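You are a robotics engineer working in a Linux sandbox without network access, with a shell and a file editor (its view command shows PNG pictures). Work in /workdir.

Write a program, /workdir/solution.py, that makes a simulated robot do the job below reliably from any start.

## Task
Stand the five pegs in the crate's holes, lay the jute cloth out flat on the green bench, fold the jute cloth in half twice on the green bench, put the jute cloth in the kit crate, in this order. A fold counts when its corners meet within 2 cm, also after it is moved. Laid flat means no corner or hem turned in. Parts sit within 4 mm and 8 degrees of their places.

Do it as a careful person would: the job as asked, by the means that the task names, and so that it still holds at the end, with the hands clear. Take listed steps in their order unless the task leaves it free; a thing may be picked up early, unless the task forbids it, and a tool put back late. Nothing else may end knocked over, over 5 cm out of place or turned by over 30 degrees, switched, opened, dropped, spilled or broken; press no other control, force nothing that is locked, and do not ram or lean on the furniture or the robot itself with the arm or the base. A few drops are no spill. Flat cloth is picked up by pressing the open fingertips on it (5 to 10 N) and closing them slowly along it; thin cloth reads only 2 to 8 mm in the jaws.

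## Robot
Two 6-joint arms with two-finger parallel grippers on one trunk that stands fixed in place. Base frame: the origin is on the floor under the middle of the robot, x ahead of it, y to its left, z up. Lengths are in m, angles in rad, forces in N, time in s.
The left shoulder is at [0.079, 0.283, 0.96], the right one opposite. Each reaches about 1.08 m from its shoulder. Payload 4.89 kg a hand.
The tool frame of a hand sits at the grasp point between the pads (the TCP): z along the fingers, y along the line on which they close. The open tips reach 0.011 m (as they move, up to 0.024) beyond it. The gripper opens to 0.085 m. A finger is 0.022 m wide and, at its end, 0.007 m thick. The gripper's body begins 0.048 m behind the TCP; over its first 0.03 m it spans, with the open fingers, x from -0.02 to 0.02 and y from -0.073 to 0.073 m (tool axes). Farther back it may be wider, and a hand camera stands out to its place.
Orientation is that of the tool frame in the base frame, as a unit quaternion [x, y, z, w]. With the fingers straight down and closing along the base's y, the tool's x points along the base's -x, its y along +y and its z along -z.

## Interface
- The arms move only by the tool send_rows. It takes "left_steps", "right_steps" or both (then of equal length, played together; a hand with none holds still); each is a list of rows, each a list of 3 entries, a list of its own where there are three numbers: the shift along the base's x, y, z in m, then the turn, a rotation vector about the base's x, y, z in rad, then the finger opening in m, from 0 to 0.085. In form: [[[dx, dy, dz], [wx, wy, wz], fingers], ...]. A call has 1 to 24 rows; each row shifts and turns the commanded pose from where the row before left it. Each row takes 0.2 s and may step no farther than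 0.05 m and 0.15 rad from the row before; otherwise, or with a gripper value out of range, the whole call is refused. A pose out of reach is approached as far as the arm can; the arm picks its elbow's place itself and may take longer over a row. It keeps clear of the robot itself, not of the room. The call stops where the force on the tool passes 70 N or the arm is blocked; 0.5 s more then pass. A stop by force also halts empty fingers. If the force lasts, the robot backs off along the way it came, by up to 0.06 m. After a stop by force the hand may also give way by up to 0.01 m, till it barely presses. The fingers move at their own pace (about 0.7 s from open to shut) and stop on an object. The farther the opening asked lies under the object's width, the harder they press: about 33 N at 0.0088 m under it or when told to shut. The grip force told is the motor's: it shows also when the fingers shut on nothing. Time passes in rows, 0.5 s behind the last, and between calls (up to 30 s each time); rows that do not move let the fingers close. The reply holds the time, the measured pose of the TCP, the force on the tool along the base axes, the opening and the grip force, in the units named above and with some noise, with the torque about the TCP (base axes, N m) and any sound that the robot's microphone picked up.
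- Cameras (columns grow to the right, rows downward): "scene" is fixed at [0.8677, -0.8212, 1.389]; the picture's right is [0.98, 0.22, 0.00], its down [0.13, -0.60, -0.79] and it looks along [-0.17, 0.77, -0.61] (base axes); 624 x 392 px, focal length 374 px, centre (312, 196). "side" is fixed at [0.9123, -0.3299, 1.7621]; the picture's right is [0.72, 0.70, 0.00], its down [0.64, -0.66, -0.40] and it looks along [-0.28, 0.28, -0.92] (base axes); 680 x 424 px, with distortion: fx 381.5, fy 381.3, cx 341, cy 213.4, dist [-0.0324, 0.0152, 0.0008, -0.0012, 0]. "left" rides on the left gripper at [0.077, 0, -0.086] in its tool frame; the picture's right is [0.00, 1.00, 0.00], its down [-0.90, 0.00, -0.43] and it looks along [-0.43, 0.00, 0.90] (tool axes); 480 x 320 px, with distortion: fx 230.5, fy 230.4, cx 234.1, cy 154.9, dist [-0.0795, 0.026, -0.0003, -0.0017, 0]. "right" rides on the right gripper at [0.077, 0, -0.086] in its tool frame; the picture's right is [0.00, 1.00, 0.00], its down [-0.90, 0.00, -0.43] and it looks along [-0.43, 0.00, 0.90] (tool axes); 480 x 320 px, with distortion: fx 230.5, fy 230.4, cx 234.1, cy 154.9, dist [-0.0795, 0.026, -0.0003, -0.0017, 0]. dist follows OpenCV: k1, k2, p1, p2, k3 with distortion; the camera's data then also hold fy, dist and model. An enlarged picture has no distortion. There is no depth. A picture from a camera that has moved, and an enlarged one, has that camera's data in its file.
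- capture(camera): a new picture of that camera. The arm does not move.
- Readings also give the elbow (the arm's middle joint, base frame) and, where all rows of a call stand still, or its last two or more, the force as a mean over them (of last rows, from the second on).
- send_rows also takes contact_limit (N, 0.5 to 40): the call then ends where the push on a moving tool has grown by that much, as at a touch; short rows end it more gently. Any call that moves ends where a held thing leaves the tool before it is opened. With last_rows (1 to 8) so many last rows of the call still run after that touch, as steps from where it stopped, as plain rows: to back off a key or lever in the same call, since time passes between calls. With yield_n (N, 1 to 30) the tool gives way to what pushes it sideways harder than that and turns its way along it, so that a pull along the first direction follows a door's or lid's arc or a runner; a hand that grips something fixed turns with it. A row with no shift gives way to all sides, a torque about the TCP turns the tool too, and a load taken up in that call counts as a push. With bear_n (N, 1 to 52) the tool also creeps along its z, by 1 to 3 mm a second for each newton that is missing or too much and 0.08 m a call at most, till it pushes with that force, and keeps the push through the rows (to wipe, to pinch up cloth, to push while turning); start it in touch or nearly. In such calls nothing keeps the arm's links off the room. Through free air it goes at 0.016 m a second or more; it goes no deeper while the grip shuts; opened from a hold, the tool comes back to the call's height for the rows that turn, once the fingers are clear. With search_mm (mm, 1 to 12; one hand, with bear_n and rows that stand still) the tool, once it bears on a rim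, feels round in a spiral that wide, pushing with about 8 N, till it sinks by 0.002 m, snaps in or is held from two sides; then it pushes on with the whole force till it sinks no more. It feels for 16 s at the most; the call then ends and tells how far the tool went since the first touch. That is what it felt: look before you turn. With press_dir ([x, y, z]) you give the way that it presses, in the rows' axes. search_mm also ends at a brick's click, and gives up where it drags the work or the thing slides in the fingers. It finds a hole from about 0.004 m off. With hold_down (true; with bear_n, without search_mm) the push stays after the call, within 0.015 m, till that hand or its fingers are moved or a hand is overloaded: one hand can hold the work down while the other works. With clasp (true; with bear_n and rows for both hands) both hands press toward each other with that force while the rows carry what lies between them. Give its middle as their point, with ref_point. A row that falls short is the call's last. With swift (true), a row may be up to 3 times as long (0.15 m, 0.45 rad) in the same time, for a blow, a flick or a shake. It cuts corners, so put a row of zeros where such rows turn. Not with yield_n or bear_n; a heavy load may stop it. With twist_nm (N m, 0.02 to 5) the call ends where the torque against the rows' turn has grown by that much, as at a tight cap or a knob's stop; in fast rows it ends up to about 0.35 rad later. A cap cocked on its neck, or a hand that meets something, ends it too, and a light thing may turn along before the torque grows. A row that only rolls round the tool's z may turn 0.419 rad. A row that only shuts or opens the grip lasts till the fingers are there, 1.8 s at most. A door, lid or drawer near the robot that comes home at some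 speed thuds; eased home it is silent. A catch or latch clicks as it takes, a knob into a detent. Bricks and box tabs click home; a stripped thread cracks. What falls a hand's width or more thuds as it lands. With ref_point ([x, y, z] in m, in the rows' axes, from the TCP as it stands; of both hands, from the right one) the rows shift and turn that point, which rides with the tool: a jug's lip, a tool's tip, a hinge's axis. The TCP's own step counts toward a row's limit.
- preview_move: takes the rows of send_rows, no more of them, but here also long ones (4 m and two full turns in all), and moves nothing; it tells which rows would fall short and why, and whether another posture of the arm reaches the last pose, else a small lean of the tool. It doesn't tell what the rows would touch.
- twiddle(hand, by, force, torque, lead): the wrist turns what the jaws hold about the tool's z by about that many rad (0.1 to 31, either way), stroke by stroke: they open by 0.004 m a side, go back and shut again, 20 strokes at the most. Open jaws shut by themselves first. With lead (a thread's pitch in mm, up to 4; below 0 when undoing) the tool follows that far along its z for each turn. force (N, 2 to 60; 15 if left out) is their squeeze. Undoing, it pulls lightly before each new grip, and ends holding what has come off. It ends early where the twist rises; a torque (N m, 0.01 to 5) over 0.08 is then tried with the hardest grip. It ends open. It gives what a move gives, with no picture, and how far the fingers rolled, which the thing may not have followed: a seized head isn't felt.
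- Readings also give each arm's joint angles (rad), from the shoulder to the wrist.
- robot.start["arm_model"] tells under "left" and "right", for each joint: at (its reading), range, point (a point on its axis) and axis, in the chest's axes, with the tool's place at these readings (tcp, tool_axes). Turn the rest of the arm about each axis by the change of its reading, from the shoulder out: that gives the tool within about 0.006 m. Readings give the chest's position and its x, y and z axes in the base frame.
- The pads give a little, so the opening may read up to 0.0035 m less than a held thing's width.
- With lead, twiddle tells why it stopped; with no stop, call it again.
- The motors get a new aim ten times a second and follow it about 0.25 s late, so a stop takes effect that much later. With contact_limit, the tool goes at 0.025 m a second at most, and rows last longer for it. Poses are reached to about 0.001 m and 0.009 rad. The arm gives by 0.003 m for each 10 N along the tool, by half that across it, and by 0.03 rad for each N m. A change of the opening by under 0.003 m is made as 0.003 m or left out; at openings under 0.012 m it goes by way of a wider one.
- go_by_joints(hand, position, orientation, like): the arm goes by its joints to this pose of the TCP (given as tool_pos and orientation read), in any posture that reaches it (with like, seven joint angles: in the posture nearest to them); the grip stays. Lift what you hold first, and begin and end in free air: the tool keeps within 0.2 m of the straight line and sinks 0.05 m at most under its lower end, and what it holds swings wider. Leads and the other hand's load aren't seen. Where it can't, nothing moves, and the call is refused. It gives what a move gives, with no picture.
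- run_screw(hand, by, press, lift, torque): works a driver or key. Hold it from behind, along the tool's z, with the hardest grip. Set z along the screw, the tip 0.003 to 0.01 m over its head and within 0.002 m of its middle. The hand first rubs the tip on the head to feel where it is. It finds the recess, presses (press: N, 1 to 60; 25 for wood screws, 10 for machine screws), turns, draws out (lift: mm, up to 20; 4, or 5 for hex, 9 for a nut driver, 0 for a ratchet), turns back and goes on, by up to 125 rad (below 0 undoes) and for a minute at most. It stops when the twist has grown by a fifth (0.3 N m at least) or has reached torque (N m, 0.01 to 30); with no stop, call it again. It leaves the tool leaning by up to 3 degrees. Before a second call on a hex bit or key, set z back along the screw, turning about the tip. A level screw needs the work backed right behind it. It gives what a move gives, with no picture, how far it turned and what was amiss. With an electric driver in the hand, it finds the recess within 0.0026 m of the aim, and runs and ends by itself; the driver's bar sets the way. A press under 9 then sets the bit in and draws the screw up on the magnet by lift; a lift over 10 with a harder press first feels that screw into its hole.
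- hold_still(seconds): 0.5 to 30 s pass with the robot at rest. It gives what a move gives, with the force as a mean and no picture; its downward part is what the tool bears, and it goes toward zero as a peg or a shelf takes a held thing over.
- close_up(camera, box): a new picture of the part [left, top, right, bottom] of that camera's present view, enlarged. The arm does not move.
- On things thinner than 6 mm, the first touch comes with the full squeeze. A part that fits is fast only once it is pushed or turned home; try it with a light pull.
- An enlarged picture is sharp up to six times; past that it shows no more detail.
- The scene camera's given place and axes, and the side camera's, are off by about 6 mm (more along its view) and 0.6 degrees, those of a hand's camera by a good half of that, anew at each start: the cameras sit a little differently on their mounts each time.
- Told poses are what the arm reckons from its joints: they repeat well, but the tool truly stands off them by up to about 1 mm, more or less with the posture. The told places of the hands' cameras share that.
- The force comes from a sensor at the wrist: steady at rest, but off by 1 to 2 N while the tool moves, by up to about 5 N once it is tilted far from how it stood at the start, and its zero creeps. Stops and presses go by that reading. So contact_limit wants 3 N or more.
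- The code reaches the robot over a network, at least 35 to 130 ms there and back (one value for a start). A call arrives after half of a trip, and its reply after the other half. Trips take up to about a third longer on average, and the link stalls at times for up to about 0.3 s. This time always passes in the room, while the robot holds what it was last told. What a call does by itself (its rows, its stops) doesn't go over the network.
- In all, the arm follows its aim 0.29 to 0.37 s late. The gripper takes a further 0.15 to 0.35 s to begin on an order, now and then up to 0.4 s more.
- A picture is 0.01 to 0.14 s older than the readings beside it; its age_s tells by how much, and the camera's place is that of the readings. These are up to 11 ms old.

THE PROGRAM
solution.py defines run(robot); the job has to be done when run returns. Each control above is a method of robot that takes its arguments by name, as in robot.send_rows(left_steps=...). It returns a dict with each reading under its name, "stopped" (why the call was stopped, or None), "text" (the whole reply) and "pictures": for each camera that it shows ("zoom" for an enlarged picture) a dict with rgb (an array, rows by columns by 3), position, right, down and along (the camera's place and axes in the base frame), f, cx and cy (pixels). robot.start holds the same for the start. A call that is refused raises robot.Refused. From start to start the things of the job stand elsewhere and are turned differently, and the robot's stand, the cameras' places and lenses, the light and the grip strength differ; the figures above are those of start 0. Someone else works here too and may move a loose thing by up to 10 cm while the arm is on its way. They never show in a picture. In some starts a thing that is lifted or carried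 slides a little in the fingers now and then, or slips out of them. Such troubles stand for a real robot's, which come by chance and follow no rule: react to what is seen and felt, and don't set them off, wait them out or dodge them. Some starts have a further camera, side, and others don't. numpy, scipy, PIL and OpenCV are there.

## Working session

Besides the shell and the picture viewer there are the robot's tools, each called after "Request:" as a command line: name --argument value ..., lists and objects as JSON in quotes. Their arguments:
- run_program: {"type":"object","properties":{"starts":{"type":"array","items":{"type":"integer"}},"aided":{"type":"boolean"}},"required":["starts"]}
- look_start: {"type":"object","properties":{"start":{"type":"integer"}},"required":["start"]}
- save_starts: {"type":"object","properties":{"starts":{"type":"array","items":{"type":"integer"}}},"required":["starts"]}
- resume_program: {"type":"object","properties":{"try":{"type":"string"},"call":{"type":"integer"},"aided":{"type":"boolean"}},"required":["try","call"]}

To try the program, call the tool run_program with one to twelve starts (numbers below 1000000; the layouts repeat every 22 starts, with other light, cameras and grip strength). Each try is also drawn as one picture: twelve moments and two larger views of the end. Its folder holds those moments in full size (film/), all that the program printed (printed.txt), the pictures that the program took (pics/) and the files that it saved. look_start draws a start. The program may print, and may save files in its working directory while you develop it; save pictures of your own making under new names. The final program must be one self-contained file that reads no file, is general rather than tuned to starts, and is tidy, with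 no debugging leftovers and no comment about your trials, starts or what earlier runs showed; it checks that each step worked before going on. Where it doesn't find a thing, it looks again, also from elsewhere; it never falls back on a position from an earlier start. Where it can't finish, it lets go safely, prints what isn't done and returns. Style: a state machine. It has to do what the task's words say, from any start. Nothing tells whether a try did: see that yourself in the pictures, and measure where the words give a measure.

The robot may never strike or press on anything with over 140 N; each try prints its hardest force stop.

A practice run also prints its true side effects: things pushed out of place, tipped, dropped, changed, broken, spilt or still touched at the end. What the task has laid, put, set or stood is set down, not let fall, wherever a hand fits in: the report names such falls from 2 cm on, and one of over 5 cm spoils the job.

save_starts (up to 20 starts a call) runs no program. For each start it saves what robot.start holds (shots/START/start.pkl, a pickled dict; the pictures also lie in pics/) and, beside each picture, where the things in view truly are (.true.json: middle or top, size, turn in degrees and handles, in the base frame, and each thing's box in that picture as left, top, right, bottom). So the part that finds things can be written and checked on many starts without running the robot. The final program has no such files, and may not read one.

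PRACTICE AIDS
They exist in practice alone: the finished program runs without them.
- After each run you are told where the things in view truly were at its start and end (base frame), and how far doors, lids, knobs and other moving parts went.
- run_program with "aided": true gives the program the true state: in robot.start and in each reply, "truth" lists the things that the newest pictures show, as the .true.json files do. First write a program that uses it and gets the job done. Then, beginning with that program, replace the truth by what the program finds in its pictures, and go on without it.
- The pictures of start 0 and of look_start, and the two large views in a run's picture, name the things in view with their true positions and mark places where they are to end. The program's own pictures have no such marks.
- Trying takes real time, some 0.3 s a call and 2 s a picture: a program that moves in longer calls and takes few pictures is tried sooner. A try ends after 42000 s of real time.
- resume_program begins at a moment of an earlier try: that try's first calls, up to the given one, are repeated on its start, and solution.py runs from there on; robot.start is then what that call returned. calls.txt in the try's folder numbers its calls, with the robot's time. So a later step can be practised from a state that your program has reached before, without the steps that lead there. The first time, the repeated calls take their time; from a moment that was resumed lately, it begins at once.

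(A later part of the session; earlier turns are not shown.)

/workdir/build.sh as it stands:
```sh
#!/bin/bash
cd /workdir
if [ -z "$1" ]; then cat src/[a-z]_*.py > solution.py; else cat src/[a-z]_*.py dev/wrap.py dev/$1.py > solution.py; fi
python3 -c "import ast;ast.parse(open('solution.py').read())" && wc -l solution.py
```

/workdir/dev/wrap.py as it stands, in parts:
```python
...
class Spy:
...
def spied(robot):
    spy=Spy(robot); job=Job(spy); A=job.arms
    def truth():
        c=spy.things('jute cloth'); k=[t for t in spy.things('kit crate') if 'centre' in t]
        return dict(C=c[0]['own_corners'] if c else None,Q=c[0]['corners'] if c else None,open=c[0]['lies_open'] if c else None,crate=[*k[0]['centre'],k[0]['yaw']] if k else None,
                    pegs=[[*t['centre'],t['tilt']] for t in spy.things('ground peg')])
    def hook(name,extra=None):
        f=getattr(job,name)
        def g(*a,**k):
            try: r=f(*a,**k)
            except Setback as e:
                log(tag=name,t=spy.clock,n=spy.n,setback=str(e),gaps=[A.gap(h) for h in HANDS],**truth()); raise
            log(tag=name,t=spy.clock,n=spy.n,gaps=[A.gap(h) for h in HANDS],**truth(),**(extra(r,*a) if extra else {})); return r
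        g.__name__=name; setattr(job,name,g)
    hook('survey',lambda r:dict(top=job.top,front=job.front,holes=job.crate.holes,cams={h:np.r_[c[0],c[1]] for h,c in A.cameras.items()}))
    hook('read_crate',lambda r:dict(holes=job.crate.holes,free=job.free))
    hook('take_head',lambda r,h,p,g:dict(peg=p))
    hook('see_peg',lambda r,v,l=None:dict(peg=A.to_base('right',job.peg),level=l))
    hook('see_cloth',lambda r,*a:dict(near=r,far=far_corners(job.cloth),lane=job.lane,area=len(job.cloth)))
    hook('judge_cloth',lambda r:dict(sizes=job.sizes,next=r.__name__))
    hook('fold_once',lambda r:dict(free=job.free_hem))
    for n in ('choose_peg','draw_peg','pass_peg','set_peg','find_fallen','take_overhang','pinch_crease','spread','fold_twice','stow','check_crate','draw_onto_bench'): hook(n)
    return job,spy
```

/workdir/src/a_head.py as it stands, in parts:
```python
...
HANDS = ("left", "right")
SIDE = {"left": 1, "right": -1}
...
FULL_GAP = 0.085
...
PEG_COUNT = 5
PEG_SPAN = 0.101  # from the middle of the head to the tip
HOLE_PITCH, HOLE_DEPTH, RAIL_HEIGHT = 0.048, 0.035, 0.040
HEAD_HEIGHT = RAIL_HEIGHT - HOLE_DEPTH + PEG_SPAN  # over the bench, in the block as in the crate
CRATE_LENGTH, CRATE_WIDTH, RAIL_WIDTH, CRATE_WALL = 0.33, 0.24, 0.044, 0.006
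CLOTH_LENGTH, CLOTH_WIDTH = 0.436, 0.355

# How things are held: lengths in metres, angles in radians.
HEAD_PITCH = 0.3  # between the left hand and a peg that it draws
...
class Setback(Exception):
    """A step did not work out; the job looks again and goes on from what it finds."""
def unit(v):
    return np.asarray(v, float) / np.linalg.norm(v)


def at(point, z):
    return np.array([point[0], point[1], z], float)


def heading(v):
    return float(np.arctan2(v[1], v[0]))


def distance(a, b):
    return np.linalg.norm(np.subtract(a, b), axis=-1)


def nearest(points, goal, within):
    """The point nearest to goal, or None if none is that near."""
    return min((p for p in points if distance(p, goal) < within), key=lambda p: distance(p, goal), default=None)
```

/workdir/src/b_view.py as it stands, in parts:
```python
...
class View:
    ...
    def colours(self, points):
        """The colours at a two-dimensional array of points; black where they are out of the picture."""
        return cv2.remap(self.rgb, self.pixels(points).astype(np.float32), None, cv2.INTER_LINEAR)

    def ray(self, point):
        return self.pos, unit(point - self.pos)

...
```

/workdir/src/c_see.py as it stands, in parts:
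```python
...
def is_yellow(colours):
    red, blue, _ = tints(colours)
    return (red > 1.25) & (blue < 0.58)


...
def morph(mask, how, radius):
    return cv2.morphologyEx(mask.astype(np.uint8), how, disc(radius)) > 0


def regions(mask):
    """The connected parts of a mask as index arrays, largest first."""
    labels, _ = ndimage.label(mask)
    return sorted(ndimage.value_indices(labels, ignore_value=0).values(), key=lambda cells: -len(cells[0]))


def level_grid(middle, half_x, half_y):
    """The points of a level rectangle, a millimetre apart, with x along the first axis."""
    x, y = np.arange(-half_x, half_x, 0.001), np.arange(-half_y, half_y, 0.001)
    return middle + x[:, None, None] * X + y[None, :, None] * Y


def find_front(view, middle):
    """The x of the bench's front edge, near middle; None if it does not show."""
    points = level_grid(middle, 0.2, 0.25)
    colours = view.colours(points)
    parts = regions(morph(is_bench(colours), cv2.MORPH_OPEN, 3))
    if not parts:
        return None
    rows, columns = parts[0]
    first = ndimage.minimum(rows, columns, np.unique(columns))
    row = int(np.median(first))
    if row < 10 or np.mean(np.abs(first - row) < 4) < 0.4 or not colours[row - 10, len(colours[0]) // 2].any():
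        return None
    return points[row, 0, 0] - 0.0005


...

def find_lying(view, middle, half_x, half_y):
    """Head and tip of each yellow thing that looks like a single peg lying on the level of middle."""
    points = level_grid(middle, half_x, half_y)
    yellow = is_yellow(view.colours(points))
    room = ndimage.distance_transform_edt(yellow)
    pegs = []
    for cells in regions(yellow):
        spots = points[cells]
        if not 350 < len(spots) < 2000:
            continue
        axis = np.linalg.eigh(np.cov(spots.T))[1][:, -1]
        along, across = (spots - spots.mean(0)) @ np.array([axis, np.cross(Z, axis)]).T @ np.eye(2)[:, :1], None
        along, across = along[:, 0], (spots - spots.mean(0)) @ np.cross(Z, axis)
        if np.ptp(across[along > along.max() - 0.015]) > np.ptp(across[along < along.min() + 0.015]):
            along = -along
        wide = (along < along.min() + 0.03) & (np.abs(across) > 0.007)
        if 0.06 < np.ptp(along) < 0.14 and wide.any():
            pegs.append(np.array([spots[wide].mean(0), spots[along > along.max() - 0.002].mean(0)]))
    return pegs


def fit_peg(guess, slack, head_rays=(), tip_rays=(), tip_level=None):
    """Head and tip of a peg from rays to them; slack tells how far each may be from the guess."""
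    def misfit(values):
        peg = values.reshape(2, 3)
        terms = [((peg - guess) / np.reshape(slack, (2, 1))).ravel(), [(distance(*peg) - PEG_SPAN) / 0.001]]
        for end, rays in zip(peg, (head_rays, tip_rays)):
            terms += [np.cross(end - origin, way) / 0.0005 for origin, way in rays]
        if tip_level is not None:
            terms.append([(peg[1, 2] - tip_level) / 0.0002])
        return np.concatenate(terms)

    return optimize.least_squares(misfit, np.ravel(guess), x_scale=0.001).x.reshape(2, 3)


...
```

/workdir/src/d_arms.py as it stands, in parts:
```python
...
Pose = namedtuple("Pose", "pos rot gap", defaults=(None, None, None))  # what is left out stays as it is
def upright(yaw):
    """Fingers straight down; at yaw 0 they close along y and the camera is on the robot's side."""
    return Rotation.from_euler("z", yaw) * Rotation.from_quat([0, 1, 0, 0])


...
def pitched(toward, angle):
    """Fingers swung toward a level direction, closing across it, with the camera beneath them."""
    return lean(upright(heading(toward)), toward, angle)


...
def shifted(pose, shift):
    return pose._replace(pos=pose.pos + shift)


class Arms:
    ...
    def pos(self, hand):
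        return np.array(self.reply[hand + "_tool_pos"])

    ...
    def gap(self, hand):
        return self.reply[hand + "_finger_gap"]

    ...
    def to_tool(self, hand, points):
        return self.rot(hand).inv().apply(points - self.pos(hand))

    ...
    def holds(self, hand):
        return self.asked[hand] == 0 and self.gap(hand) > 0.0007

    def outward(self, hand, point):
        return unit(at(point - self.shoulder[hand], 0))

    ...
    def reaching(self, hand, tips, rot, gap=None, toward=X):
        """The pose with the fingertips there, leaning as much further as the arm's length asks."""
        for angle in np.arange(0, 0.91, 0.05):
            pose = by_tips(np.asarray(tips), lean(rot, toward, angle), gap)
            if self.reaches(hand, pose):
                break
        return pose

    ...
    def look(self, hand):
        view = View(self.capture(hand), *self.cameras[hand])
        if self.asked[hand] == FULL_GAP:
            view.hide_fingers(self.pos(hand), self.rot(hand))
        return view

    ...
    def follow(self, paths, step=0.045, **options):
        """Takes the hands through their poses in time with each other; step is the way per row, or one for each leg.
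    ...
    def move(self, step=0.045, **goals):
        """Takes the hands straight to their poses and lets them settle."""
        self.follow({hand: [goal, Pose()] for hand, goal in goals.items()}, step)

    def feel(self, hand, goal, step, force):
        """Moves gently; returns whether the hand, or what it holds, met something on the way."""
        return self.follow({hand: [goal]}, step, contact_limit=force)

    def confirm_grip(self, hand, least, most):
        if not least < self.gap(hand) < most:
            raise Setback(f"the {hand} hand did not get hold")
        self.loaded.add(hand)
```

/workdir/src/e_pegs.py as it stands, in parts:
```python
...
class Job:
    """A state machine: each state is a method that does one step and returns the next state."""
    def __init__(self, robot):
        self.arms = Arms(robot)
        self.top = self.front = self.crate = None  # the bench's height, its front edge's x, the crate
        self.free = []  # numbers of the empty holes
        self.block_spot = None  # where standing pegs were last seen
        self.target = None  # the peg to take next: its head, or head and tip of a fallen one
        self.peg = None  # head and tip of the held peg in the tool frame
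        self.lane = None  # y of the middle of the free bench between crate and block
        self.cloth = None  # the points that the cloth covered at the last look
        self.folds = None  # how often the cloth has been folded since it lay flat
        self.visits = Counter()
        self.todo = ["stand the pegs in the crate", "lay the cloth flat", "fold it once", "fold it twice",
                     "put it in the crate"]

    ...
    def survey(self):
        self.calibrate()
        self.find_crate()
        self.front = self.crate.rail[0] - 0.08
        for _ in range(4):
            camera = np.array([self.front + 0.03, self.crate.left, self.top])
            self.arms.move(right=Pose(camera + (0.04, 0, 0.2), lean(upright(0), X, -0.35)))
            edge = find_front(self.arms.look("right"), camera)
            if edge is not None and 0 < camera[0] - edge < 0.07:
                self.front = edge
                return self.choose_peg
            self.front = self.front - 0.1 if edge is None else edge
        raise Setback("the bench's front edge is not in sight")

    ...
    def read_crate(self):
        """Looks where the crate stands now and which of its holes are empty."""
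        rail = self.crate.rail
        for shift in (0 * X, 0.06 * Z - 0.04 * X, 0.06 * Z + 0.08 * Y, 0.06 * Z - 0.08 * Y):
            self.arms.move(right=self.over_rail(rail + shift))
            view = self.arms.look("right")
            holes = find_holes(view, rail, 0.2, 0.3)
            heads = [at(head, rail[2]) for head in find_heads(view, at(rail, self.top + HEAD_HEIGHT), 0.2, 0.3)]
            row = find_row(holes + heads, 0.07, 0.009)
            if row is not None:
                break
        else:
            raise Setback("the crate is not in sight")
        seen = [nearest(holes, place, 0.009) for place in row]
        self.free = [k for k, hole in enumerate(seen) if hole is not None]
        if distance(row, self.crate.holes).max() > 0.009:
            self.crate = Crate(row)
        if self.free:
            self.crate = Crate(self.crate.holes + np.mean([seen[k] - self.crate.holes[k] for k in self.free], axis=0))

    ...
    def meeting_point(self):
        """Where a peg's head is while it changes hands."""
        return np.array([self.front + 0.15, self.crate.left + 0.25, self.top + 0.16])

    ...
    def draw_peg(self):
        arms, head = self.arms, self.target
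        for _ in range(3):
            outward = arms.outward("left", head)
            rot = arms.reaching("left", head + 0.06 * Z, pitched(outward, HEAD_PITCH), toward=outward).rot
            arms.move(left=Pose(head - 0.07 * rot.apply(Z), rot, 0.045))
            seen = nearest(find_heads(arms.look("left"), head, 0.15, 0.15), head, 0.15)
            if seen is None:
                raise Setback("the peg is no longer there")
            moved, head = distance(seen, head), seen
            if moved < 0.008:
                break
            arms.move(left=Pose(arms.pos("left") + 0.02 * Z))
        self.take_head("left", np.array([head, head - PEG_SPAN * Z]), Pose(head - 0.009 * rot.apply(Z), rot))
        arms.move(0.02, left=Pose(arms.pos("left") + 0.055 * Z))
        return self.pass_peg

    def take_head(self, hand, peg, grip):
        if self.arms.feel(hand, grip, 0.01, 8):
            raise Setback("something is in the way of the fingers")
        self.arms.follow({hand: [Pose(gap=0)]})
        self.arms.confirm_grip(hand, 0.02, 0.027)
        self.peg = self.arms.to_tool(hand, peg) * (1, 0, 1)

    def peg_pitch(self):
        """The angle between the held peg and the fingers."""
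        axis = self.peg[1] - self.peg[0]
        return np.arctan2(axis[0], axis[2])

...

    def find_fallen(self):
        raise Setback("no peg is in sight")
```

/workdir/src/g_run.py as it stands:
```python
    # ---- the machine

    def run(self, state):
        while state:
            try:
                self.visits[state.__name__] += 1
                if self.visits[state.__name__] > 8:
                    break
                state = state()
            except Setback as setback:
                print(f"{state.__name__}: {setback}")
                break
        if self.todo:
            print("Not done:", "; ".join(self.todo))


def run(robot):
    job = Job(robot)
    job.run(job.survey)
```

View /tmp/m.png

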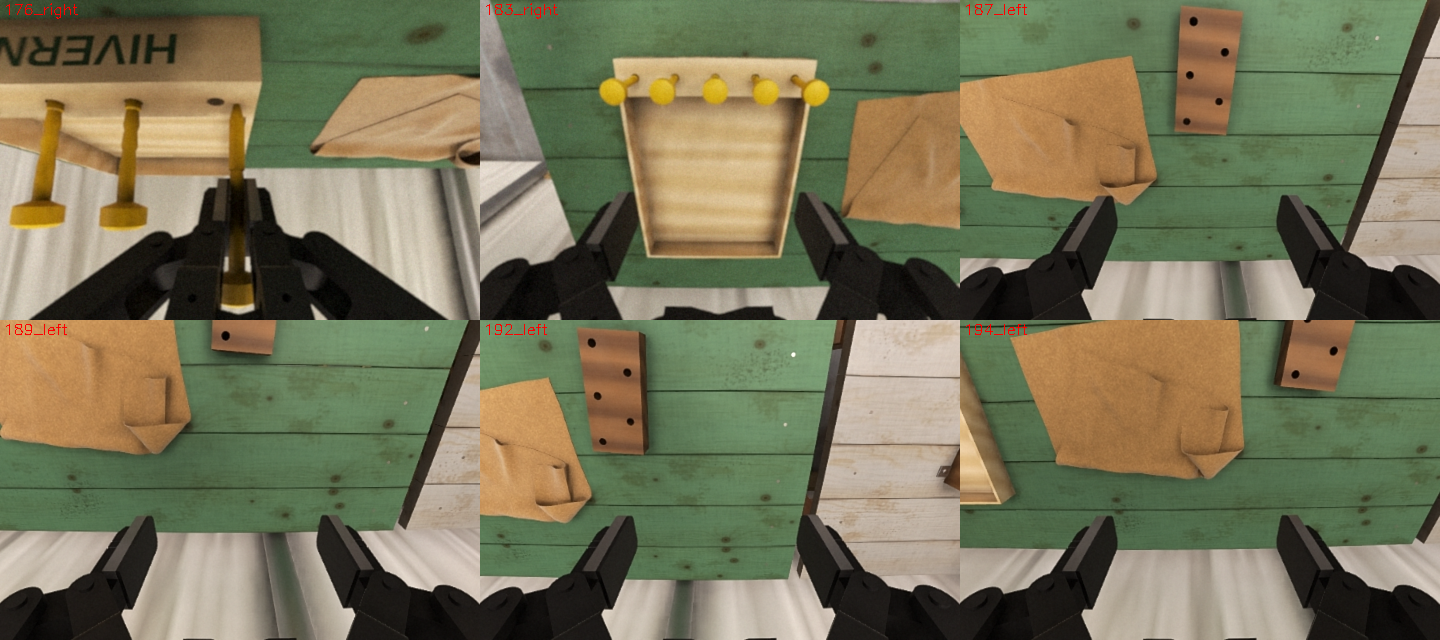

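```bash
cd /workdir; python3 - <<'E'
import re
def sub(path,old,new,cnt=1):
    s=open(path).read(); assert s.count(old)>=1,(path,old); open(path,'w').write(s.replace(old,new) if cnt==0 else s.replace(old,new,cnt))
s=open('src/c_see.py').read()
a=s.index('def find_lying'); b=s.index('def fit_peg')
s=s[:a]+'''def find_lying(view, middle, half_x, half_y):
    """Head and tip of each yellow thing that looks like a single peg lying on the level of middle."""
    points = level_grid(middle, half_x, half_y)
    pegs = []
    for cells in regions(morph(is_yellow(view.colours(points)), cv2.MORPH_CLOSE, 3)):
        spots = points[cells]
        if not 350 < len(spots) < 2500:
            continue
        axis = np.linalg.eigh(np.cov(spots.T))[1][:, -1]
        along, across = np.array([axis, np.cross(Z, axis)]) @ (spots - spots.mean(0)).T
        if np.ptp(across[along > along.max() - 0.015]) > np.ptp(across[along < along.min() + 0.015]):
            along = -along
        head = (along < along.min() + 0.03) & (np.abs(across) > 0.007)
        if 0.06 < np.ptp(along) < 0.15 and head.any():
            pegs.append(np.array([spots[head].mean(0), spots[along > along.max() - 0.002].mean(0)]))
    return pegs


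'''+s[b:]
s=s.replace("return points[row, 0, 0] - 0.0005","return points[row, 0, 0] + EDGE_LIP")
open('src/c_see.py','w').write(s)
sub('src/a_head.py','CLOTH_LENGTH, CLOTH_WIDTH = 0.436, 0.355\n','CLOTH_LENGTH, CLOTH_WIDTH = 0.436, 0.355\nEDGE_LIP = 0.004  # by which the green shows in front of the bench\'s edge\n')
sub('src/a_head.py','PEG_SPAN = 0.101  # from the middle of the head to the tip\n','PEG_SPAN = 0.101  # from the middle of the head to the tip\nHEAD_WIDTH, SHAFT_WIDTH = 0.024, 0.009\n')
sub('src/e_pegs.py','''        seen = [nearest(holes, place, 0.009) for place in row]
        self.free = [k for k, hole in enumerate(seen) if hole is not None]
''','''        seen = [nearest(holes, place, 0.009) for place in row]
        self.free = [k for k, place in enumerate(row) if nearest(heads, place, 0.009) is None]
''')
sub('src/e_pegs.py','''        self.take_head("left", np.array([head, head - PEG_SPAN * Z]), Pose(head - 0.009 * rot.apply(Z), rot))
''','''        self.take_peg("left", np.array([head, head - PEG_SPAN * Z]), Pose(head - 0.009 * rot.apply(Z), rot), HEAD_WIDTH)
''')
s=open('src/e_pegs.py').read()
a=s.index('    def take_head'); b=s.index('    def peg_pitch')
s=s[:a]+'''    def take_peg(self, hand, peg, grip, width):
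        arms = self.arms
        if arms.feel(hand, grip, 0.01, 8):
            if distance(arms.pos(hand), grip.pos) > 0.006:
                raise Setback("something is in the way of the fingers")
            arms.follow({hand: [Pose(arms.pos(hand) + 0.002 * Z)]})
        arms.follow({hand: [Pose(gap=0)]})
        arms.confirm_grip(hand, width - 0.004, width + 0.003)
        self.peg = arms.to_tool(hand, peg) * (1, 0, 1)

'''+s[b:]
a=s.index('    def find_fallen')
s=s[:a]+'''    # ---- fallen pegs

    def standing_heads(self):
        return [at(hole, self.top + HEAD_HEIGHT) for k, hole in enumerate(self.crate.holes) if k not in self.free]

    def lying_pegs(self, view, middle, half):
        """What looks like a lying peg in that picture and is none of those that stand in the crate."""
        return [peg for peg in find_lying(view, middle, half, half)
                if all(distance(view.ray(peg[0])[1], view.ray(head)[1]) > 0.06 for head in self.standing_heads())]

    def find_fallen(self):
        arms = self.arms
        for dx, height in ((0.13, 0.25), (0.3, 0.25), (0.02, 0.18)):
            for hand, dy in (("left", 0.45), ("right", -0.1), ("left", 0.2), ("right", 0.08), ("left", 0.7),
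                             ("right", -0.3)):
                spot = np.array([self.front + dx, self.crate.left + dy, self.top + HEAD_WIDTH / 2])
                arms.move(**self.resting() | {hand: arms.reaching(hand, spot + height * Z, upright(0), FULL_GAP)})
                pegs = self.lying_pegs(arms.look(hand), spot, 0.3)
                if pegs:
                    self.target = pegs[0]
                    return self.pick_fallen
        raise Setback("no peg is in sight")

    def measure_fallen(self, hand):
        """Head and tip of the fallen peg, from several sides."""
        arms, peg, sights = self.arms, self.target, []
        middle = peg.mean(0)
        for dx, dy in ((0.04, 0.05), (0.04, -0.05), (-0.03, 0), (0.1, 0)):
            arms.move(**self.resting() | {hand: arms.reaching(hand, middle + (dx, dy, 0.15), upright(0), FULL_GAP)})
            view = arms.look(hand)
            seen = [found for found in self.lying_pegs(view, middle, 0.15) if distance(found, peg).max() < 0.05]
            sights += [[view.ray(end) for end in found] for found in seen[:1]]
            if len(sights) == 2:
                return fit_peg(peg, (0.02, 0.02), *zip(*sights))
        raise Setback("the fallen peg does not show clearly")

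    def pick_fallen(self):
        """Takes the peg by its head where the left hand can; else moves it by its shaft to where it can."""
        arms = self.arms
        hand = "left" if self.target[:, 1].mean() > self.crate.left + 0.15 else "right"
        peg = self.measure_fallen(hand)
        axis = unit(peg[1] - peg[0])
        yaw = heading(-axis)
        tries, self.fumbles = self.fumbles, self.fumbles + 1
        by_head = hand == "left" and abs(yaw) < 2.3 and tries == 0
        if by_head:
            spot, width = peg[0], HEAD_WIDTH
        else:
            spot, width = peg[0] + axis * (0.04, 0.04, 0.07, 0.022)[tries % 4], SHAFT_WIDTH
            if np.cos(yaw) * (-1) ** (tries // 2) < -0.6:
                yaw = heading(axis)
        yaw = np.clip(yaw, -2.6, 2.6)
        grip = arms.reaching(hand, spot - 0.008 * Z, upright(yaw), width + 0.018, arms.outward(hand, spot))
        arms.follow({hand: [shifted(grip, 0.15 * Z), shifted(grip, 0.11 * Z), Pose()]})
        self.take_peg(hand, peg, grip, width)
        self.fumbles = 0
        arms.move(0.025, **{hand: Pose(at(arms.pos(hand), self.top + 0.17))})
        if by_head:
            return self.pass_peg
        self.lay_peg(hand)
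        return self.choose_peg

    def lay_peg(self, hand):
        """Lays the held peg down under the meeting point, its tip to the left."""
        arms, side = self.arms, np.sign(self.peg_pitch())
        rot = pitched(-side * Y, side * max(abs(self.peg_pitch()) - np.pi / 2, -0.8))
        held = rot.apply(self.peg)
        low = Pose(at(self.meeting_point(), self.top) - at(held[0], held[:, 2].min()), rot)
        arms.follow({hand: [Pose(rot=upright(0)), shifted(low, 0.15 * Z), shifted(low, 0.05 * Z)]})
        arms.feel(hand, low, 0.005, 4)
        arms.follow({hand: [Pose(gap=0.04)]})
        arms.follow({hand: [Pose(arms.pos(hand) + 0.15 * Z)]})

    def resting(self):
        """Poses in which the hands are clear of everything and of each other."""
        return {hand: Pose(np.array([self.front + 0.08, self.crate.left + 0.2 + SIDE[hand] * 0.35, self.top + 0.28]),
                           upright(0), FULL_GAP) for hand in HANDS}

    def recover_peg(self):
        """Frees the hands after a setback; a peg that is still held gets one more try and is then laid down."""
        arms = self.arms
        holder = next((hand for hand in ("right", "left") if hand in arms.loaded and arms.holds(hand)), None)
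        arms.loaded &= {holder}
        for hand in HANDS:
            if hand != holder:
                arms.follow({hand: [Pose(gap=max(arms.gap(hand), 0.04))]})
                arms.follow({hand: [Pose(arms.pos(hand) - 0.04 * arms.rot(hand).apply(Z) + 0.015 * Z)]}, 0.02)
            arms.follow({hand: [Pose(at(arms.pos(hand), max(arms.pos(hand)[2], self.top + 0.2)))]}, 0.02)
        arms.move(**{hand: pose for hand, pose in self.resting().items() if hand != holder})
        if holder is None:
            return self.choose_peg
        self.fumbles += 1
        if self.fumbles % 3 == 0:
            self.lay_peg(holder)
            return self.choose_peg
        if holder == "left":
            return self.pass_peg
        self.read_crate()
        return self.set_peg

'''
s=s.replace("        self.visits = Counter()\n","        self.fumbles = 0\n        self.visits = Counter()\n")
open('src/e_pegs.py','w').write(s)
sub('src/e_pegs.py','''        return self.choose_peg

    # ---- fallen''','''        self.fumbles = 0
        return self.choose_peg

    # ---- fallen''')
open('src/g_run.py','w').write('''    # ---- the machine

    def run(self, state):
        setbacks = 0
        while state:
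            try:
                self.visits[state.__name__] += 1
                if self.visits[state.__name__] > 14:
                    break
                state = state()
            except Setback as setback:
                print(f"{state.__name__}: {setback}")
                setbacks += 1
                if setbacks > 5 or not self.free:
                    break
                state = self.recover_peg
        if self.todo:
            print("Not done:", "; ".join(self.todo))


def run(robot):
    job = Job(robot)
    job.run(job.survey)
''')
sub('dev/wrap.py',"hook('take_head',lambda r,h,p,g:dict(peg=p))","hook('take_peg',lambda r,h,p,g,w:dict(peg=p))\n    hook('measure_fallen',lambda r,h:dict(peg=r))")
sub('dev/wrap.py',"'find_fallen',","'find_fallen','pick_fallen','lay_peg','recover_peg',")
E
./build.sh r_all
```

```text
1121 solution.py
```

Request:
run_program --starts '[0,2,45,43,47,52]' --aided true

```text
start 0: the program crashed; ended at 157 s after 110 calls; force stops 0; side effects: none; picture: runs/021_start0/film.png
truly, at the start (base frame, m): ground peg middle [0.67, 0.26, 0.798], turned -82.0 degrees; ground peg middle [0.699, 0.313, 0.798], turned -82.0 degrees; ground peg middle [0.741, 0.27, 0.798], turned -82.0 degrees; ground peg middle [0.77, 0.323, 0.798], turned -82.0 degrees; ground peg middle [0.812, 0.28, 0.798], turned -82.0 degrees; jute cloth middle [0.791, -0.028, 0.743], its own corners [[0.688, 0.161, 0.741], [0.61, -0.175, 0.742], [0.663, -0.083, 0.742], [0.806, 0.04, 0.743]], 56% lying open; green bench top [0.86, -0.01, 0.74], turned -90.0 degrees; kit crate top [0.839, -0.37, 0.745], turned -90.0 degrees; peg block middle [0.739, 0.297, 0.757], turned -82.0 degrees; kit crate middle [0.82, -0.37, 0.76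], turned -90.0 degrees
truly, at the end (base frame, m): ground peg middle [0.678, -0.466, 0.798], turned 111.0 degrees; ground peg middle [0.705, 0.315, 0.798], turned -82.0 degrees; ground peg middle [0.679, -0.418, 0.798], turned 106.0 degrees; ground peg middle [0.77, 0.323, 0.798], turned -82.0 degrees; ground peg middle [0.678, -0.371, 0.798], turned 108.0 degrees; jute cloth middle [0.791, -0.028, 0.743], its own corners [[0.688, 0.161, 0.741], [0.61, -0.175, 0.742], [0.663, -0.083, 0.742], [0.806, 0.04, 0.743]], 56% lying open; green bench top [0.86, -0.01, 0.74], turned -90.0 degrees; kit crate top [0.839, -0.37, 0.745], turned -90.0 degrees; peg block middle [0.739, 0.297, 0.757], turned -82.0 degrees; kit crate middle [0.82, -0.37, 0.76], turned -90.0 degrees
draw_peg: the left hand lost its hold
Traceback (most recent call last):
  File "solution.py", line 1121, in run
    job,spy=spied(robot); job.run(job.survey)
                          ~~~~~~~^^^^^^^^^^^^
  File "solution.py", line 1064, in run
    state = state()
  File "solution.py", line 1105, in g
    try: r=f(*a,**k)
           ~^^^^^^^^
  File "solution.py", line 811, in recover_peg
    arms.follow({hand: [Pose(gap=max(arms.gap(hand), 0.04))]})
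    ~~~~~~~~~~~^^^^^^^^^^^^^^^^^^^^^^^^^^^^^^^^^^^^^^^^^^^^^^^
  File "solution.py", line 468, in follow
    self.reply = self.robot.send_rows(**{hand + "_steps": sent[hand] for hand in paths}, **options)
                 ~~~~~~~~~~~~~~~~~~~~^^^^^^^^^^^^^^^^^^^^^^^^^^^^^^^^^^^^^^^^^^^^^^^^^^^^^^^^^^^^^^
  File "solution.py", line 1088, in call
    rep=getattr(s.r,name)(**k); s.n+=1; s.truth=rep.get('truth',s.truth); s.clock=rep.get('clock',s.clock)
Refused: 0.0851 is not a number from 0 to 0.085

start 2: the program ran to its end; ended at 335 s after 199 calls; force stops 0; side effects: jute cover is still touched; picture: runs/021_start2/film.png
truly, at the start (base frame, m): ground peg middle [0.718, 0.284, 0.798], turned -72.0 degrees; ground peg middle [0.737, 0.34, 0.798], turned -72.0 degrees; ground peg middle [0.786, 0.306, 0.798], turned -72.0 degrees; ground peg middle [0.806, 0.363, 0.798], turned -72.0 degrees; ground peg middle [0.855, 0.328, 0.798], turned -72.0 degrees; jute cloth middle [0.778, -0.016, 0.744], its own corners [[0.634, 0.144, 0.741], [0.635, -0.2, 0.742], [0.666, -0.099, 0.742], [0.775, 0.054, 0.743]], 55% lying open; green bench top [0.86, -0.01, 0.74], turned -90.0 degrees; kit crate top [0.839, -0.37, 0.745], turned -90.0 degrees; peg block middle [0.779, 0.332, 0.757], turned -72.0 degrees; kit crate middle [0.82, -0.37, 0.76], turned -90.0 degrees
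truly, at the end (base frame, m): ground peg middle [0.676, -0.466, 0.798], turned 120.0 degrees; ground peg middle [0.676, -0.37, 0.798], turned 114.0 degrees; ground peg middle [0.676, -0.418, 0.798], turned 117.0 degrees; ground peg middle [0.677, -0.274, 0.798], turned 111.0 degrees; ground peg middle [0.678, -0.322, 0.798], turned 103.0 degrees; jute cloth middle [0.673, -0.003, 0.742], its own corners [[0.566, 0.177, 0.75], [0.57, -0.18, 0.736], [0.566, -0.177, 0.738], [0.567, 0.177, 0.75]], 51% lying open; green bench top [0.86, -0.01, 0.74], turned -90.0 degrees; kit crate top [0.839, -0.37, 0.745], turned -90.0 degrees; peg block middle [0.779, 0.332, 0.757], turned -72.0 degrees
fold_twice: a place is out of reach
Not done: fold it twice; put it in the crate

start 45: the program ran to its end; ended at 309 s after 196 calls; force stops 0; side effects: none; picture: runs/021_start45/film.png
truly, at the start (base frame, m): ground peg middle [0.729, 0.13, 0.798], turned -68.0 degrees; ground peg middle [0.744, 0.188, 0.798], turned -68.0 degrees; ground peg middle [0.796, 0.157, 0.798], turned -68.0 degrees; ground peg middle [0.811, 0.215, 0.798], turned -68.0 degrees; ground peg middle [0.863, 0.184, 0.798], turned -68.0 degrees; jute cloth middle [0.834, -0.111, 0.743], its own corners [[0.655, 0.008, 0.741], [0.742, -0.325, 0.742], [0.747, -0.22, 0.742], [0.814, -0.041, 0.744]], 56% lying open; green bench top [0.91, -0.11, 0.74], turned -90.0 degrees; kit crate top [0.889, -0.47, 0.745], turned -90.0 degrees
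truly, at the end (base frame, m): ground peg middle [0.728, -0.567, 0.798], turned 135.0 degrees; ground peg middle [0.729, -0.471, 0.798], turned 131.0 degrees; ground peg middle [0.729, -0.519, 0.798], turned 132.0 degrees; ground peg middle [0.729, -0.375, 0.798], turned 132.0 degrees; ground peg middle [0.729, -0.423, 0.798], turned 130.0 degrees; jute cloth middle [0.76, -0.173, 0.727], its own corners [[0.969, 0.011, 0.743], [0.973, -0.346, 0.741], [0.631, -0.351, 0.647], [0.628, -0.001, 0.643]], 78% lying open; green bench top [0.91, -0.11, 0.74], turned -90.0 degrees; kit crate top [0.889, -0.471, 0.745], turned -90.0 degrees; kit crate middle [0.87, -0.471, 0.76], turned -90.0 degrees; peg block middle [0.787, 0.182, 0.757], turned -68.0 degrees
spread: the cloth does not slide over the bench's edge
Not done: lay the cloth flat; fold it once; fold it twice; put it in the crate

start 43: the program ran to its end; ended at 267 s after 170 calls; force stops 1, the hardest at 100 N; side effects: jute cover is still touched; picture: runs/021_start43/film.png
truly, at the start (base frame, m): ground peg middle [0.624, 0.374, 0.798], turned -95.0 degrees; ground peg middle [0.663, 0.419, 0.798], turned -95.0 degrees; ground peg middle [0.695, 0.368, 0.798], turned -95.0 degrees; ground peg middle [0.735, 0.413, 0.798], turned -95.0 degrees; ground peg middle [0.767, 0.362, 0.798], turned -95.0 degrees; jute cloth middle [0.831, 0.135, 0.744], its own corners [[0.669, 0.278, 0.741], [0.71, -0.063, 0.742], [0.73, 0.039, 0.742], [0.821, 0.203, 0.743]], 55% lying open; green bench top [0.86, 0.09, 0.74], turned -90.0 degrees; kit crate top [0.839, -0.27, 0.745], turned -90.0 degrees; peg block middle [0.699, 0.395, 0.757], turned -95.0 degrees; kit crate middle [0.82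, -0.27, 0.76], turned -90.0 degrees
truly, at the end (base frame, m): ground peg middle [0.678, -0.271, 0.798], turned 91.0 degrees; ground peg middle [0.678, -0.174, 0.798], turned 86.0 degrees; ground peg middle [0.678, -0.319, 0.798], turned 91.0 degrees; ground peg middle [0.678, -0.222, 0.798], turned 85.0 degrees; ground peg middle [0.678, -0.365, 0.798], turned 91.0 degrees; jute cloth middle [0.712, 0.09, 0.743], its own corners [[0.566, 0.252, 0.732], [0.566, -0.094, 0.755], [0.6, 0.008, 0.742], [0.713, 0.159, 0.743]], 57% lying open; green bench top [0.86, 0.09, 0.74], turned -90.0 degrees; kit crate top [0.839, -0.27, 0.745], turned -90.0 degrees; peg block middle [0.699, 0.395, 0.757], turned -95.0 degrees; kit crate middle [0.819, -0.27, 0.76], turned -90.0 degrees
spread: stopped in row 2 (left hand): the force on the tool passed its limit at 100 N (the readings are from after the stop); the commanded pose is now the measured one
Not done: lay the cloth flat; fold it once; fold it twice; put it in the crate

start 47: the program ran to its end; ended at 339 s after 199 calls; force stops 0; side effects: jute cover is still touched; picture: runs/021_start47/film.png
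truly, at the start (base frame, m): ground peg middle [0.691, 0.36, 0.798], turned -127.0 degrees; ground peg middle [0.749, 0.376, 0.798], turned -127.0 degrees; ground peg middle [0.749, 0.316, 0.798], turned -127.0 degrees; ground peg middle [0.806, 0.333, 0.798], turned -127.0 degrees; ground peg middle [0.806, 0.273, 0.798], turned -127.0 degrees; jute cloth middle [0.867, -0.004, 0.744], its own corners [[0.724, 0.157, 0.741], [0.723, -0.187, 0.742], [0.755, -0.087, 0.742], [0.865, 0.066, 0.743]], 56% lying open; green bench top [0.86, -0.01, 0.74], turned -90.0 degrees; kit crate top [0.839, -0.37, 0.745], turned -90.0 degrees; peg block middle [0.766, 0.336, 0.757], turned -127.0 degrees; kit crate middle [0.82, -0.37, 0.76], turned -90.0 degrees
truly, at the end (base frame, m): ground peg middle [0.678, -0.322, 0.798], turned 44.0 degrees; ground peg middle [0.676, -0.275, 0.798], turned 51.0 degrees; ground peg middle [0.675, -0.418, 0.798], turned 62.0 degrees; ground peg middle [0.676, -0.37, 0.798], turned 60.0 degrees; ground peg middle [0.677, -0.467, 0.798], turned 65.0 degrees; jute cloth middle [0.672, -0.006, 0.742], its own corners [[0.564, 0.172, 0.75], [0.569, -0.182, 0.735], [0.567, -0.18, 0.738], [0.565, 0.171, 0.751]], 51% lying open; green bench top [0.86, -0.01, 0.74], turned -90.0 degrees; kit crate top [0.838, -0.37, 0.745], turned -90.0 degrees; peg block middle [0.766, 0.336, 0.757], turned -127.0 degrees
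fold_twice: a place is out of reach
Not done: fold it twice; put it in the crate

start 52: the program ran to its end; ended at 343 s after 205 calls; force stops 0; side effects: jute cover is still touched; picture: runs/021_start52/film.png
truly, at the start (base frame, m): ground peg middle [0.704, 0.307, 0.798], turned -78.0 degrees; ground peg middle [0.729, 0.361, 0.798], turned -78.0 degrees; ground peg middle [0.774, 0.322, 0.798], turned -78.0 degrees; ground peg middle [0.799, 0.377, 0.798], turned -78.0 degrees; ground peg middle [0.844, 0.337, 0.798], turned -78.0 degrees; jute cloth middle [0.816, 0.126, 0.743], its own corners [[0.658, 0.272, 0.741], [0.693, -0.07, 0.742], [0.714, 0.032, 0.742], [0.806, 0.196, 0.743]], 55% lying open; green bench top [0.86, 0.09, 0.74], turned -90.0 degrees; kit crate top [0.839, -0.27, 0.745], turned -90.0 degrees; peg block middle [0.77, 0.348, 0.757], turned -78.0 degrees; kit crate middle [0.82, -0.27, 0.76], turned -90.0 degrees
truly, at the end (base frame, m): ground peg middle [0.678, -0.367, 0.798], turned 112.0 degrees; ground peg middle [0.678, -0.222, 0.798], turned 106.0 degrees; ground peg middle [0.678, -0.319, 0.798], turned 109.0 degrees; ground peg middle [0.675, -0.174, 0.798], turned 106.0 degrees; ground peg middle [0.677, -0.271, 0.798], turned 109.0 degrees; jute cloth middle [0.674, 0.045, 0.742], its own corners [[0.567, 0.223, 0.747], [0.571, -0.132, 0.737], [0.568, -0.13, 0.738], [0.571, 0.224, 0.747]], 52% lying open; green bench top [0.86, 0.09, 0.74], turned -90.0 degrees; kit crate top [0.838, -0.27, 0.745], turned -90.0 degrees; peg block middle [0.77, 0.348, 0.757], turned -78.0 degrees; kit crate middle [0.819, -0.27, 0.76], turned -90.0 degrees
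fold_twice: a place is out of reach
Not done: fold it twice; put it in the crate
```

```bash
cd /workdir; python3 dev/lg.py 021_start0 | tail -8; for s in 2 47 52; do python3 dev/lg.py 021_start$s | awk '/see_cloth/{f=1} f' | cut -c1-260; done
```

```text
 127.8 n 90 see_peg gaps [44.9  8.8] peg [ 680.1 -359.6  891.8  680.5 -360.   790.8] miderr [-0.7 -0.8  0.8] tilt 0.0 crate [ 820. -370.] -90.0
 131.2 n 93 see_peg gaps [44.9  8.8] peg [ 678.9 -358.   880.1  684.  -357.7  779. ] miderr [ 1.3 -0.9 -0.9] tilt 0.0 crate [ 820. -370.] -90.0
 139.2 n 97 set_peg gaps [44.9 30.4] crate [ 820. -370.] -90.0
 141.5 n 99 read_crate gaps [44.9 85.1] holeerr [ 0.6 -0.4  0.5 -0.4] free [3, 4] crate [ 820. -370.] -90.0
 145.0 n101 choose_peg gaps [84.7 85.1] crate [ 820. -370.] -90.0
 151.6 n105 take_peg gaps [23.1 85.1] peg [698.5 309.9 845.  698.5 309.9 744. ] miderr [-0.5 -3.1 -1. ] tilt 3.0 crate [ 820. -370.] -90.0
 153.1 n106 odd ['stopped in row 4 (left hand): the held thing left the tool; the commanded pose is now the measured one']
 153.1 n106 draw_peg gaps [ 0.  85.1] SETBACK the left hand lost its hold crate [ 820. -370.] -90.0
 238.6 n156 see_cloth gaps [84.8 85.2] crate [ 819. -370.] -90.0 near [ 634.2  145.6  634.6 -201.5] far [ 877.4  146.7  856.4 -199.3] lane 0.0 area 82468
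            C [[634, 144, 741], [635, -200, 742], [666, -99, 742], [775, 54, 743]] open 0.55
 238.6 n156 judge_cloth gaps [84.8 85.2] crate [ 819. -370.] -90.0 sizes [243.2 221.8 347.1 346.6] -> spread
 250.9 n162 see_cloth gaps [85.2 85.2] crate [ 819. -370.] -90.0 near [ 569.4  173.   567.4 -177. ] far [ 816.4  168.   787.4 -181. ] lane 0.0 area 79680
            C [[568, 170, 734], [567, -175, 736], [602, -74, 742], [717, 74, 743]] open 0.57
 258.6 n164 take_overhang gaps [2.  2.4] crate [ 819. -370.] -90.0
            C [[567, 170, 750], [566, -174, 750], [602, -74, 742], [717, 74, 743]] open 0.57
 272.0 n169 spread gaps [29.6 29.6] crate [ 819. -370.] -90.0
            C [[1039, 174, 742], [1040, -180, 741], [603, -183, 743], [603, 171, 742]] open 1.0
 275.3 n172 see_cloth gaps [85.2 84.8] crate [ 819. -370.] -90.0 near [ 603.4  177.7  599.8 -184.5] far [1043.4  179.  1043.4 -183. ] lane 0.0 area 148277
            C [[1039, 174, 742], [1040, -180, 741], [603, -183, 743], [603, 171, 742]] open 1.0
 275.3 n172 judge_cloth gaps [85.2 84.8] crate [ 819. -370.] -90.0 sizes [440.1 443.6 362.3 362. ] -> fold_once
 287.0 n178 see_cloth gaps [85.2 85.2] crate [ 819. -370.] -90.0 near [ 567.3  177.8  570.5 -182.3] far [1004.4  187.  1013.4 -175. ] lane 0.0 area 133093
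            C [[1001, 184, 742], [1006, -172, 741], [569, -180, 736], [565, 173, 733]] open 0.99
 294.7 n180 take_overhang gaps [1.6 2.4] crate [ 819. -370.] -90.0
            C [[1000, 184, 742], [1005, -173, 741], [568, -178, 748], [564, 172, 752]] open 1.0
 309.3 n187 fold_once gaps [14.8 14.8] crate [ 819. -370.] -90.0 free [ 621.4  186.8  621.4 -174.3]
            C [[619, 184, 741], [621, -173, 741], [618, -171, 744], [620, 184, 744]] open 0.52
 312.9 n190 see_cloth gaps [84.8 85.2] crate [ 819. -370.] -90.0 near [ 617.4  188.8  617.3 -176.8] far [ 838.4  183.   843.4 -182. ] lane 0.0 area 79087
            C [[619, 184, 741], [621, -173, 741], [618, -171, 744], [620, 184, 744]] open 0.52
 312.9 n190 judge_cloth gaps [84.8 85.2] crate [ 819. -370.] -90.0 sizes [221.1 226.2 365.5 365. ] -> fold_twice
 324.7 n196 see_cloth gaps [85.2 85.2] crate [ 819. -370.] -90.0 near [ 567.6  182.2  566.2 -181.8] far [ 786.4  176.   790.4 -189. ] lane 0.0 area 77514
            C [[568, 178, 733], [570, -180, 736], [566, -177, 738], [568, 178, 740]] open 0.51
 332.4 n198 take_overhang gaps [ 3.2 85.2] crate [ 819. -370.] -90.0
            C [[566, 177, 750], [570, -180, 736], [566, -177, 738], [567, 177, 750]] open 0.51
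 335.0 n199 odd ['right hand out of reach, approached as far as the arm can: row 8 (row 8: joint 3 at its end (1 is at the shoulder); short by 0.02 m and 0.0 rad)']
 335.0 n199 pinch_crease gaps [ 3.2 38.8] SETBACK a place is out of reach
            C [[566, 177, 750], [570, -180, 736], [566, -177, 738], [567, 177, 750]] open 0.51
 335.0 n199 fold_twice gaps [ 3.2 38.8] SETBACK a place is out of reach
            C [[566, 177, 750], [570, -180, 736], [566, -177, 738], [567, 177, 750]] open 0.51
 241.0 n156 see_cloth gaps [84.7 84.7] crate [ 819. -370.] -90.0 near [ 722.6  159.9  721.6 -187.1] far [ 973.6  158.9  945.6 -186.1] lane 0.0 area 75819
            C [[724, 157, 741], [723, -187, 742], [755, -87, 742], [865, 66, 743]] open 0.56
 241.0 n156 judge_cloth gaps [84.7 84.7] crate [ 819. -370.] -90.0 sizes [251.  224.  347.  346.1] -> spread
 254.3 n162 see_cloth gaps [85.1 85.1] crate [ 819. -370.] -90.0 near [ 568.7  172.1  566.6 -176. ] far [ 816.6  171.   786.6 -179. ] lane 0.0 area 78478
            C [[568, 169, 735], [566, -174, 735], [603, -73, 742], [717, 77, 743]] open 0.57
 262.1 n164 take_overhang gaps [2.5 2.5] crate [ 819. -370.] -90.0
            C [[567, 169, 749], [565, -174, 749], [603, -74, 742], [717, 77, 743]] open 0.57
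 275.4 n169 spread gaps [29.6 29.6] crate [ 819. -370.] -90.0
            C [[1041, 173, 743], [1040, -180, 741], [603, -183, 741], [605, 170, 745]] open 1.0
 278.8 n172 see_cloth gaps [84.7 85.1] crate [ 819. -370.] -90.0 near [ 599.1  178.7  602.3 -185.6] far [1043.6  180.  1039.6 -180. ] lane 0.0 area 141307
            C [[1041, 173, 743], [1040, -180, 741], [603, -183, 741], [605, 170, 745]] open 1.0
 278.8 n172 judge_cloth gaps [84.7 85.1] crate [ 819. -370.] -90.0 sizes [444.6 437.4 364.3 360. ] -> fold_once
 290.6 n178 see_cloth gaps [84.7 85.1] crate [ 819. -370.] -90.0 near [ 568.9  177.3  567.5 -180.8] far [1014.6  179.  1005.6 -182. ] lane 0.0 area 127080
            C [[1008, 174, 743], [1004, -183, 741], [568, -179, 734], [570, 173, 740]] open 0.99
 298.3 n180 take_overhang gaps [2.5 2.1] crate [ 819. -370.] -90.0
            C [[1005, 173, 743], [1000, -184, 741], [564, -175, 751], [567, 171, 747]] open 1.0
 313.3 n187 fold_once gaps [14.8 14.8] crate [ 819. -370.] -90.0 free [ 618.6  179.3  616.6 -178.8]
            C [[618, 177, 741], [617, -178, 741], [615, -176, 744], [619, 176, 745]] open 0.52
 316.9 n190 see_cloth gaps [85.1 85.1] crate [ 819. -370.] -90.0 near [ 614.6  185.7  613.  -180.1] far [ 837.6  175.   837.6 -189. ] lane 0.0 area 77675
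            C [[618, 177, 741], [617, -178, 741], [615, -176, 744], [619, 176, 745]] open 0.52
 316.9 n190 judge_cloth gaps [85.1 85.1] crate [ 819. -370.] -90.0 sizes [223.3 224.8 365.8 364. ] -> fold_twice
 328.9 n196 see_cloth gaps [85.1 85.1] crate [ 819. -370.] -90.0 near [ 564.6  177.1  566.  -184.1] far [ 785.6  173.   788.6 -191. ] lane 0.0 area 76424
            C [[569, 174, 732], [569, -181, 735], [566, -180, 738], [568, 173, 741]] open 0.51
 336.6 n198 take_overhang gaps [ 3.2 85.1] crate [ 819. -370.] -90.0
            C [[564, 172, 750], [569, -182, 735], [566, -180, 738], [565, 171, 751]] open 0.51
 339.2 n199 odd ['right hand out of reach, approached as far as the arm can: row 8 (row 8: joint 3 at its end (1 is at the shoulder); short by 0.017 m and 0.0 rad)']
 339.2 n199 pinch_crease gaps [ 3.2 39.1] SETBACK a place is out of reach
            C [[564, 172, 750], [569, -182, 735], [567, -180, 738], [565, 171, 751]] open 0.51
 339.2 n199 fold_twice gaps [ 3.2 39.1] SETBACK a place is out of reach
            C [[564, 172, 750], [569, -182, 735], [567, -180, 738], [565, 171, 751]] open 0.51
 235.3 n156 see_cloth gaps [85.1 85.1] crate [ 819. -270.] -90.0 near [655.6 272.4 690.  -74.1] far [906.9 293.5 915.9 -52.5] lane 0.045007859621528104 area 74521
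            C [[658, 272, 741], [693, -70, 742], [714, 32, 742], [806, 196, 743]] open 0.55
 235.3 n156 judge_cloth gaps [85.1 85.1] crate [ 819. -270.] -90.0 sizes [252.2 227.  348.3 346.1] -> spread
 248.2 n162 see_cloth gaps [85.1 85.1] crate [ 819. -270.] -90.0 near [ 572.   225.   569.9 -127. ] far [ 832.9  204.   793.9 -124. ] lane 0.045007859621528104 area 77309
            C [[572, 224, 738], [569, -125, 738], [605, -21, 742], [716, 133, 743]] open 0.56
 255.8 n164 take_overhang gaps [1.5 2.1] crate [ 819. -270.] -90.0
            C [[572, 224, 746], [570, -125, 747], [605, -21, 742], [716, 133, 743]] open 0.57
 268.9 n169 spread gaps [29.6 29.6] crate [ 819. -270.] -90.0
            C [[1027, 227, 742], [1042, -128, 741], [607, -149, 741], [591, 204, 743]] open 1.0
 272.3 n172 see_cloth gaps [85.1 85.1] crate [ 819. -270.] -90.0 near [ 588.4  208.   601.1 -151.8] far [1025.9  227.  1047.9 -133. ] lane 0.045007859621528104 area 139705
            C [[1027, 227, 742], [1042, -128, 741], [607, -149, 741], [591, 204, 743]] open 1.0
 272.3 n172 judge_cloth gaps [85.1 85.1] crate [ 819. -270.] -90.0 sizes [438.  447.3 360.  360.7] -> draw_onto_bench
 280.2 n175 draw_onto_bench gaps [0. 0.] crate [ 819. -270.] -90.0
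            C [[1047, 226, 742], [1062, -128, 741], [626, -149, 741], [611, 204, 743]] open 1.0
 283.6 n178 see_cloth gaps [85.1 85.1] crate [ 819. -270.] -90.0 near [ 605.2  205.3  623.1 -153.6] far [1044.9  227.  1067.9 -132. ] lane 0.045007859621528104 area 139591
            C [[1047, 226, 742], [1062, -128, 741], [626, -149, 741], [611, 204, 743]] open 1.0
 283.6 n178 judge_cloth gaps [85.1 85.1] crate [ 819. -270.] -90.0 sizes [440.3 445.4 359.3 359.7] -> fold_once
 295.4 n184 see_cloth gaps [85.1 85.1] crate [ 819. -270.] -90.0 near [ 571.   225.2  569.7 -132.9] far [1006.9  224.  1006.9 -137. ] lane 0.045007859621528104 area 126505
            C [[1009, 222, 742], [1005, -134, 741], [569, -130, 735], [572, 222, 739]] open 1.0
 303.0 n186 take_overhang gaps [2.1 2.5] crate [ 819. -270.] -90.0
            C [[1007, 223, 742], [1003, -134, 741], [568, -128, 748], [572, 222, 746]] open 1.0
 317.6 n193 fold_once gaps [14.8 14.8] crate [ 819. -270.] -90.0 free [ 601.9  219.2  610.9 -139.9]
            C [[602, 217, 741], [612, -138, 741], [610, -136, 742], [606, 219, 744]] open 0.51
 321.1 n196 see_cloth gaps [85.1 85.1] crate [ 819. -270.] -90.0 near [ 599.4  220.   606.6 -143.5] far [ 821.9  219.   836.9 -143. ] lane 0.045007859621528104 area 78884
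            C [[602, 217, 741], [612, -138, 741], [610, -136, 742], [606, 219, 744]] open 0.51
 321.1 n196 judge_cloth gaps [85.1 85.1] crate [ 819. -270.] -90.0 sizes [222.5 230.3 363.5 362.3] -> fold_twice
 332.6 n202 see_cloth gaps [85.1 84.7] crate [ 819. -270.] -90.0 near [ 567.9  227.3  568.7 -135. ] far [ 787.9  220.   793.9 -143. ] lane 0.045007859621528104 area 76376
            C [[569, 224, 734], [571, -132, 737], [568, -130, 738], [572, 225, 742]] open 0.52
 340.2 n204 take_overhang gaps [ 2.5 84.7] crate [ 819. -270.] -90.0
            C [[571, 222, 754], [571, -132, 737], [568, -130, 738], [575, 224, 753]] open 0.52
 342.9 n205 odd ['right hand out of reach, approached as far as the arm can: row 7 (row 7: joint 3 at its end (1 is at the shoulder); short by 0.016 m and 0.0 rad)']
 342.9 n205 pinch_crease gaps [ 3.2 39.5] SETBACK a place is out of reach crate [ 819. -270.] -90.0
            C [[567, 223, 747], [571, -132, 737], [568, -130, 738], [571, 224, 747]] open 0.52
 342.9 n205 fold_twice gaps [ 3.2 39.5] SETBACK a place is out of reach crate [ 819. -270.] -90.0
            C [[567, 223, 747], [571, -132, 737], [568, -130, 738], [571, 224, 747]] open 0.52
```

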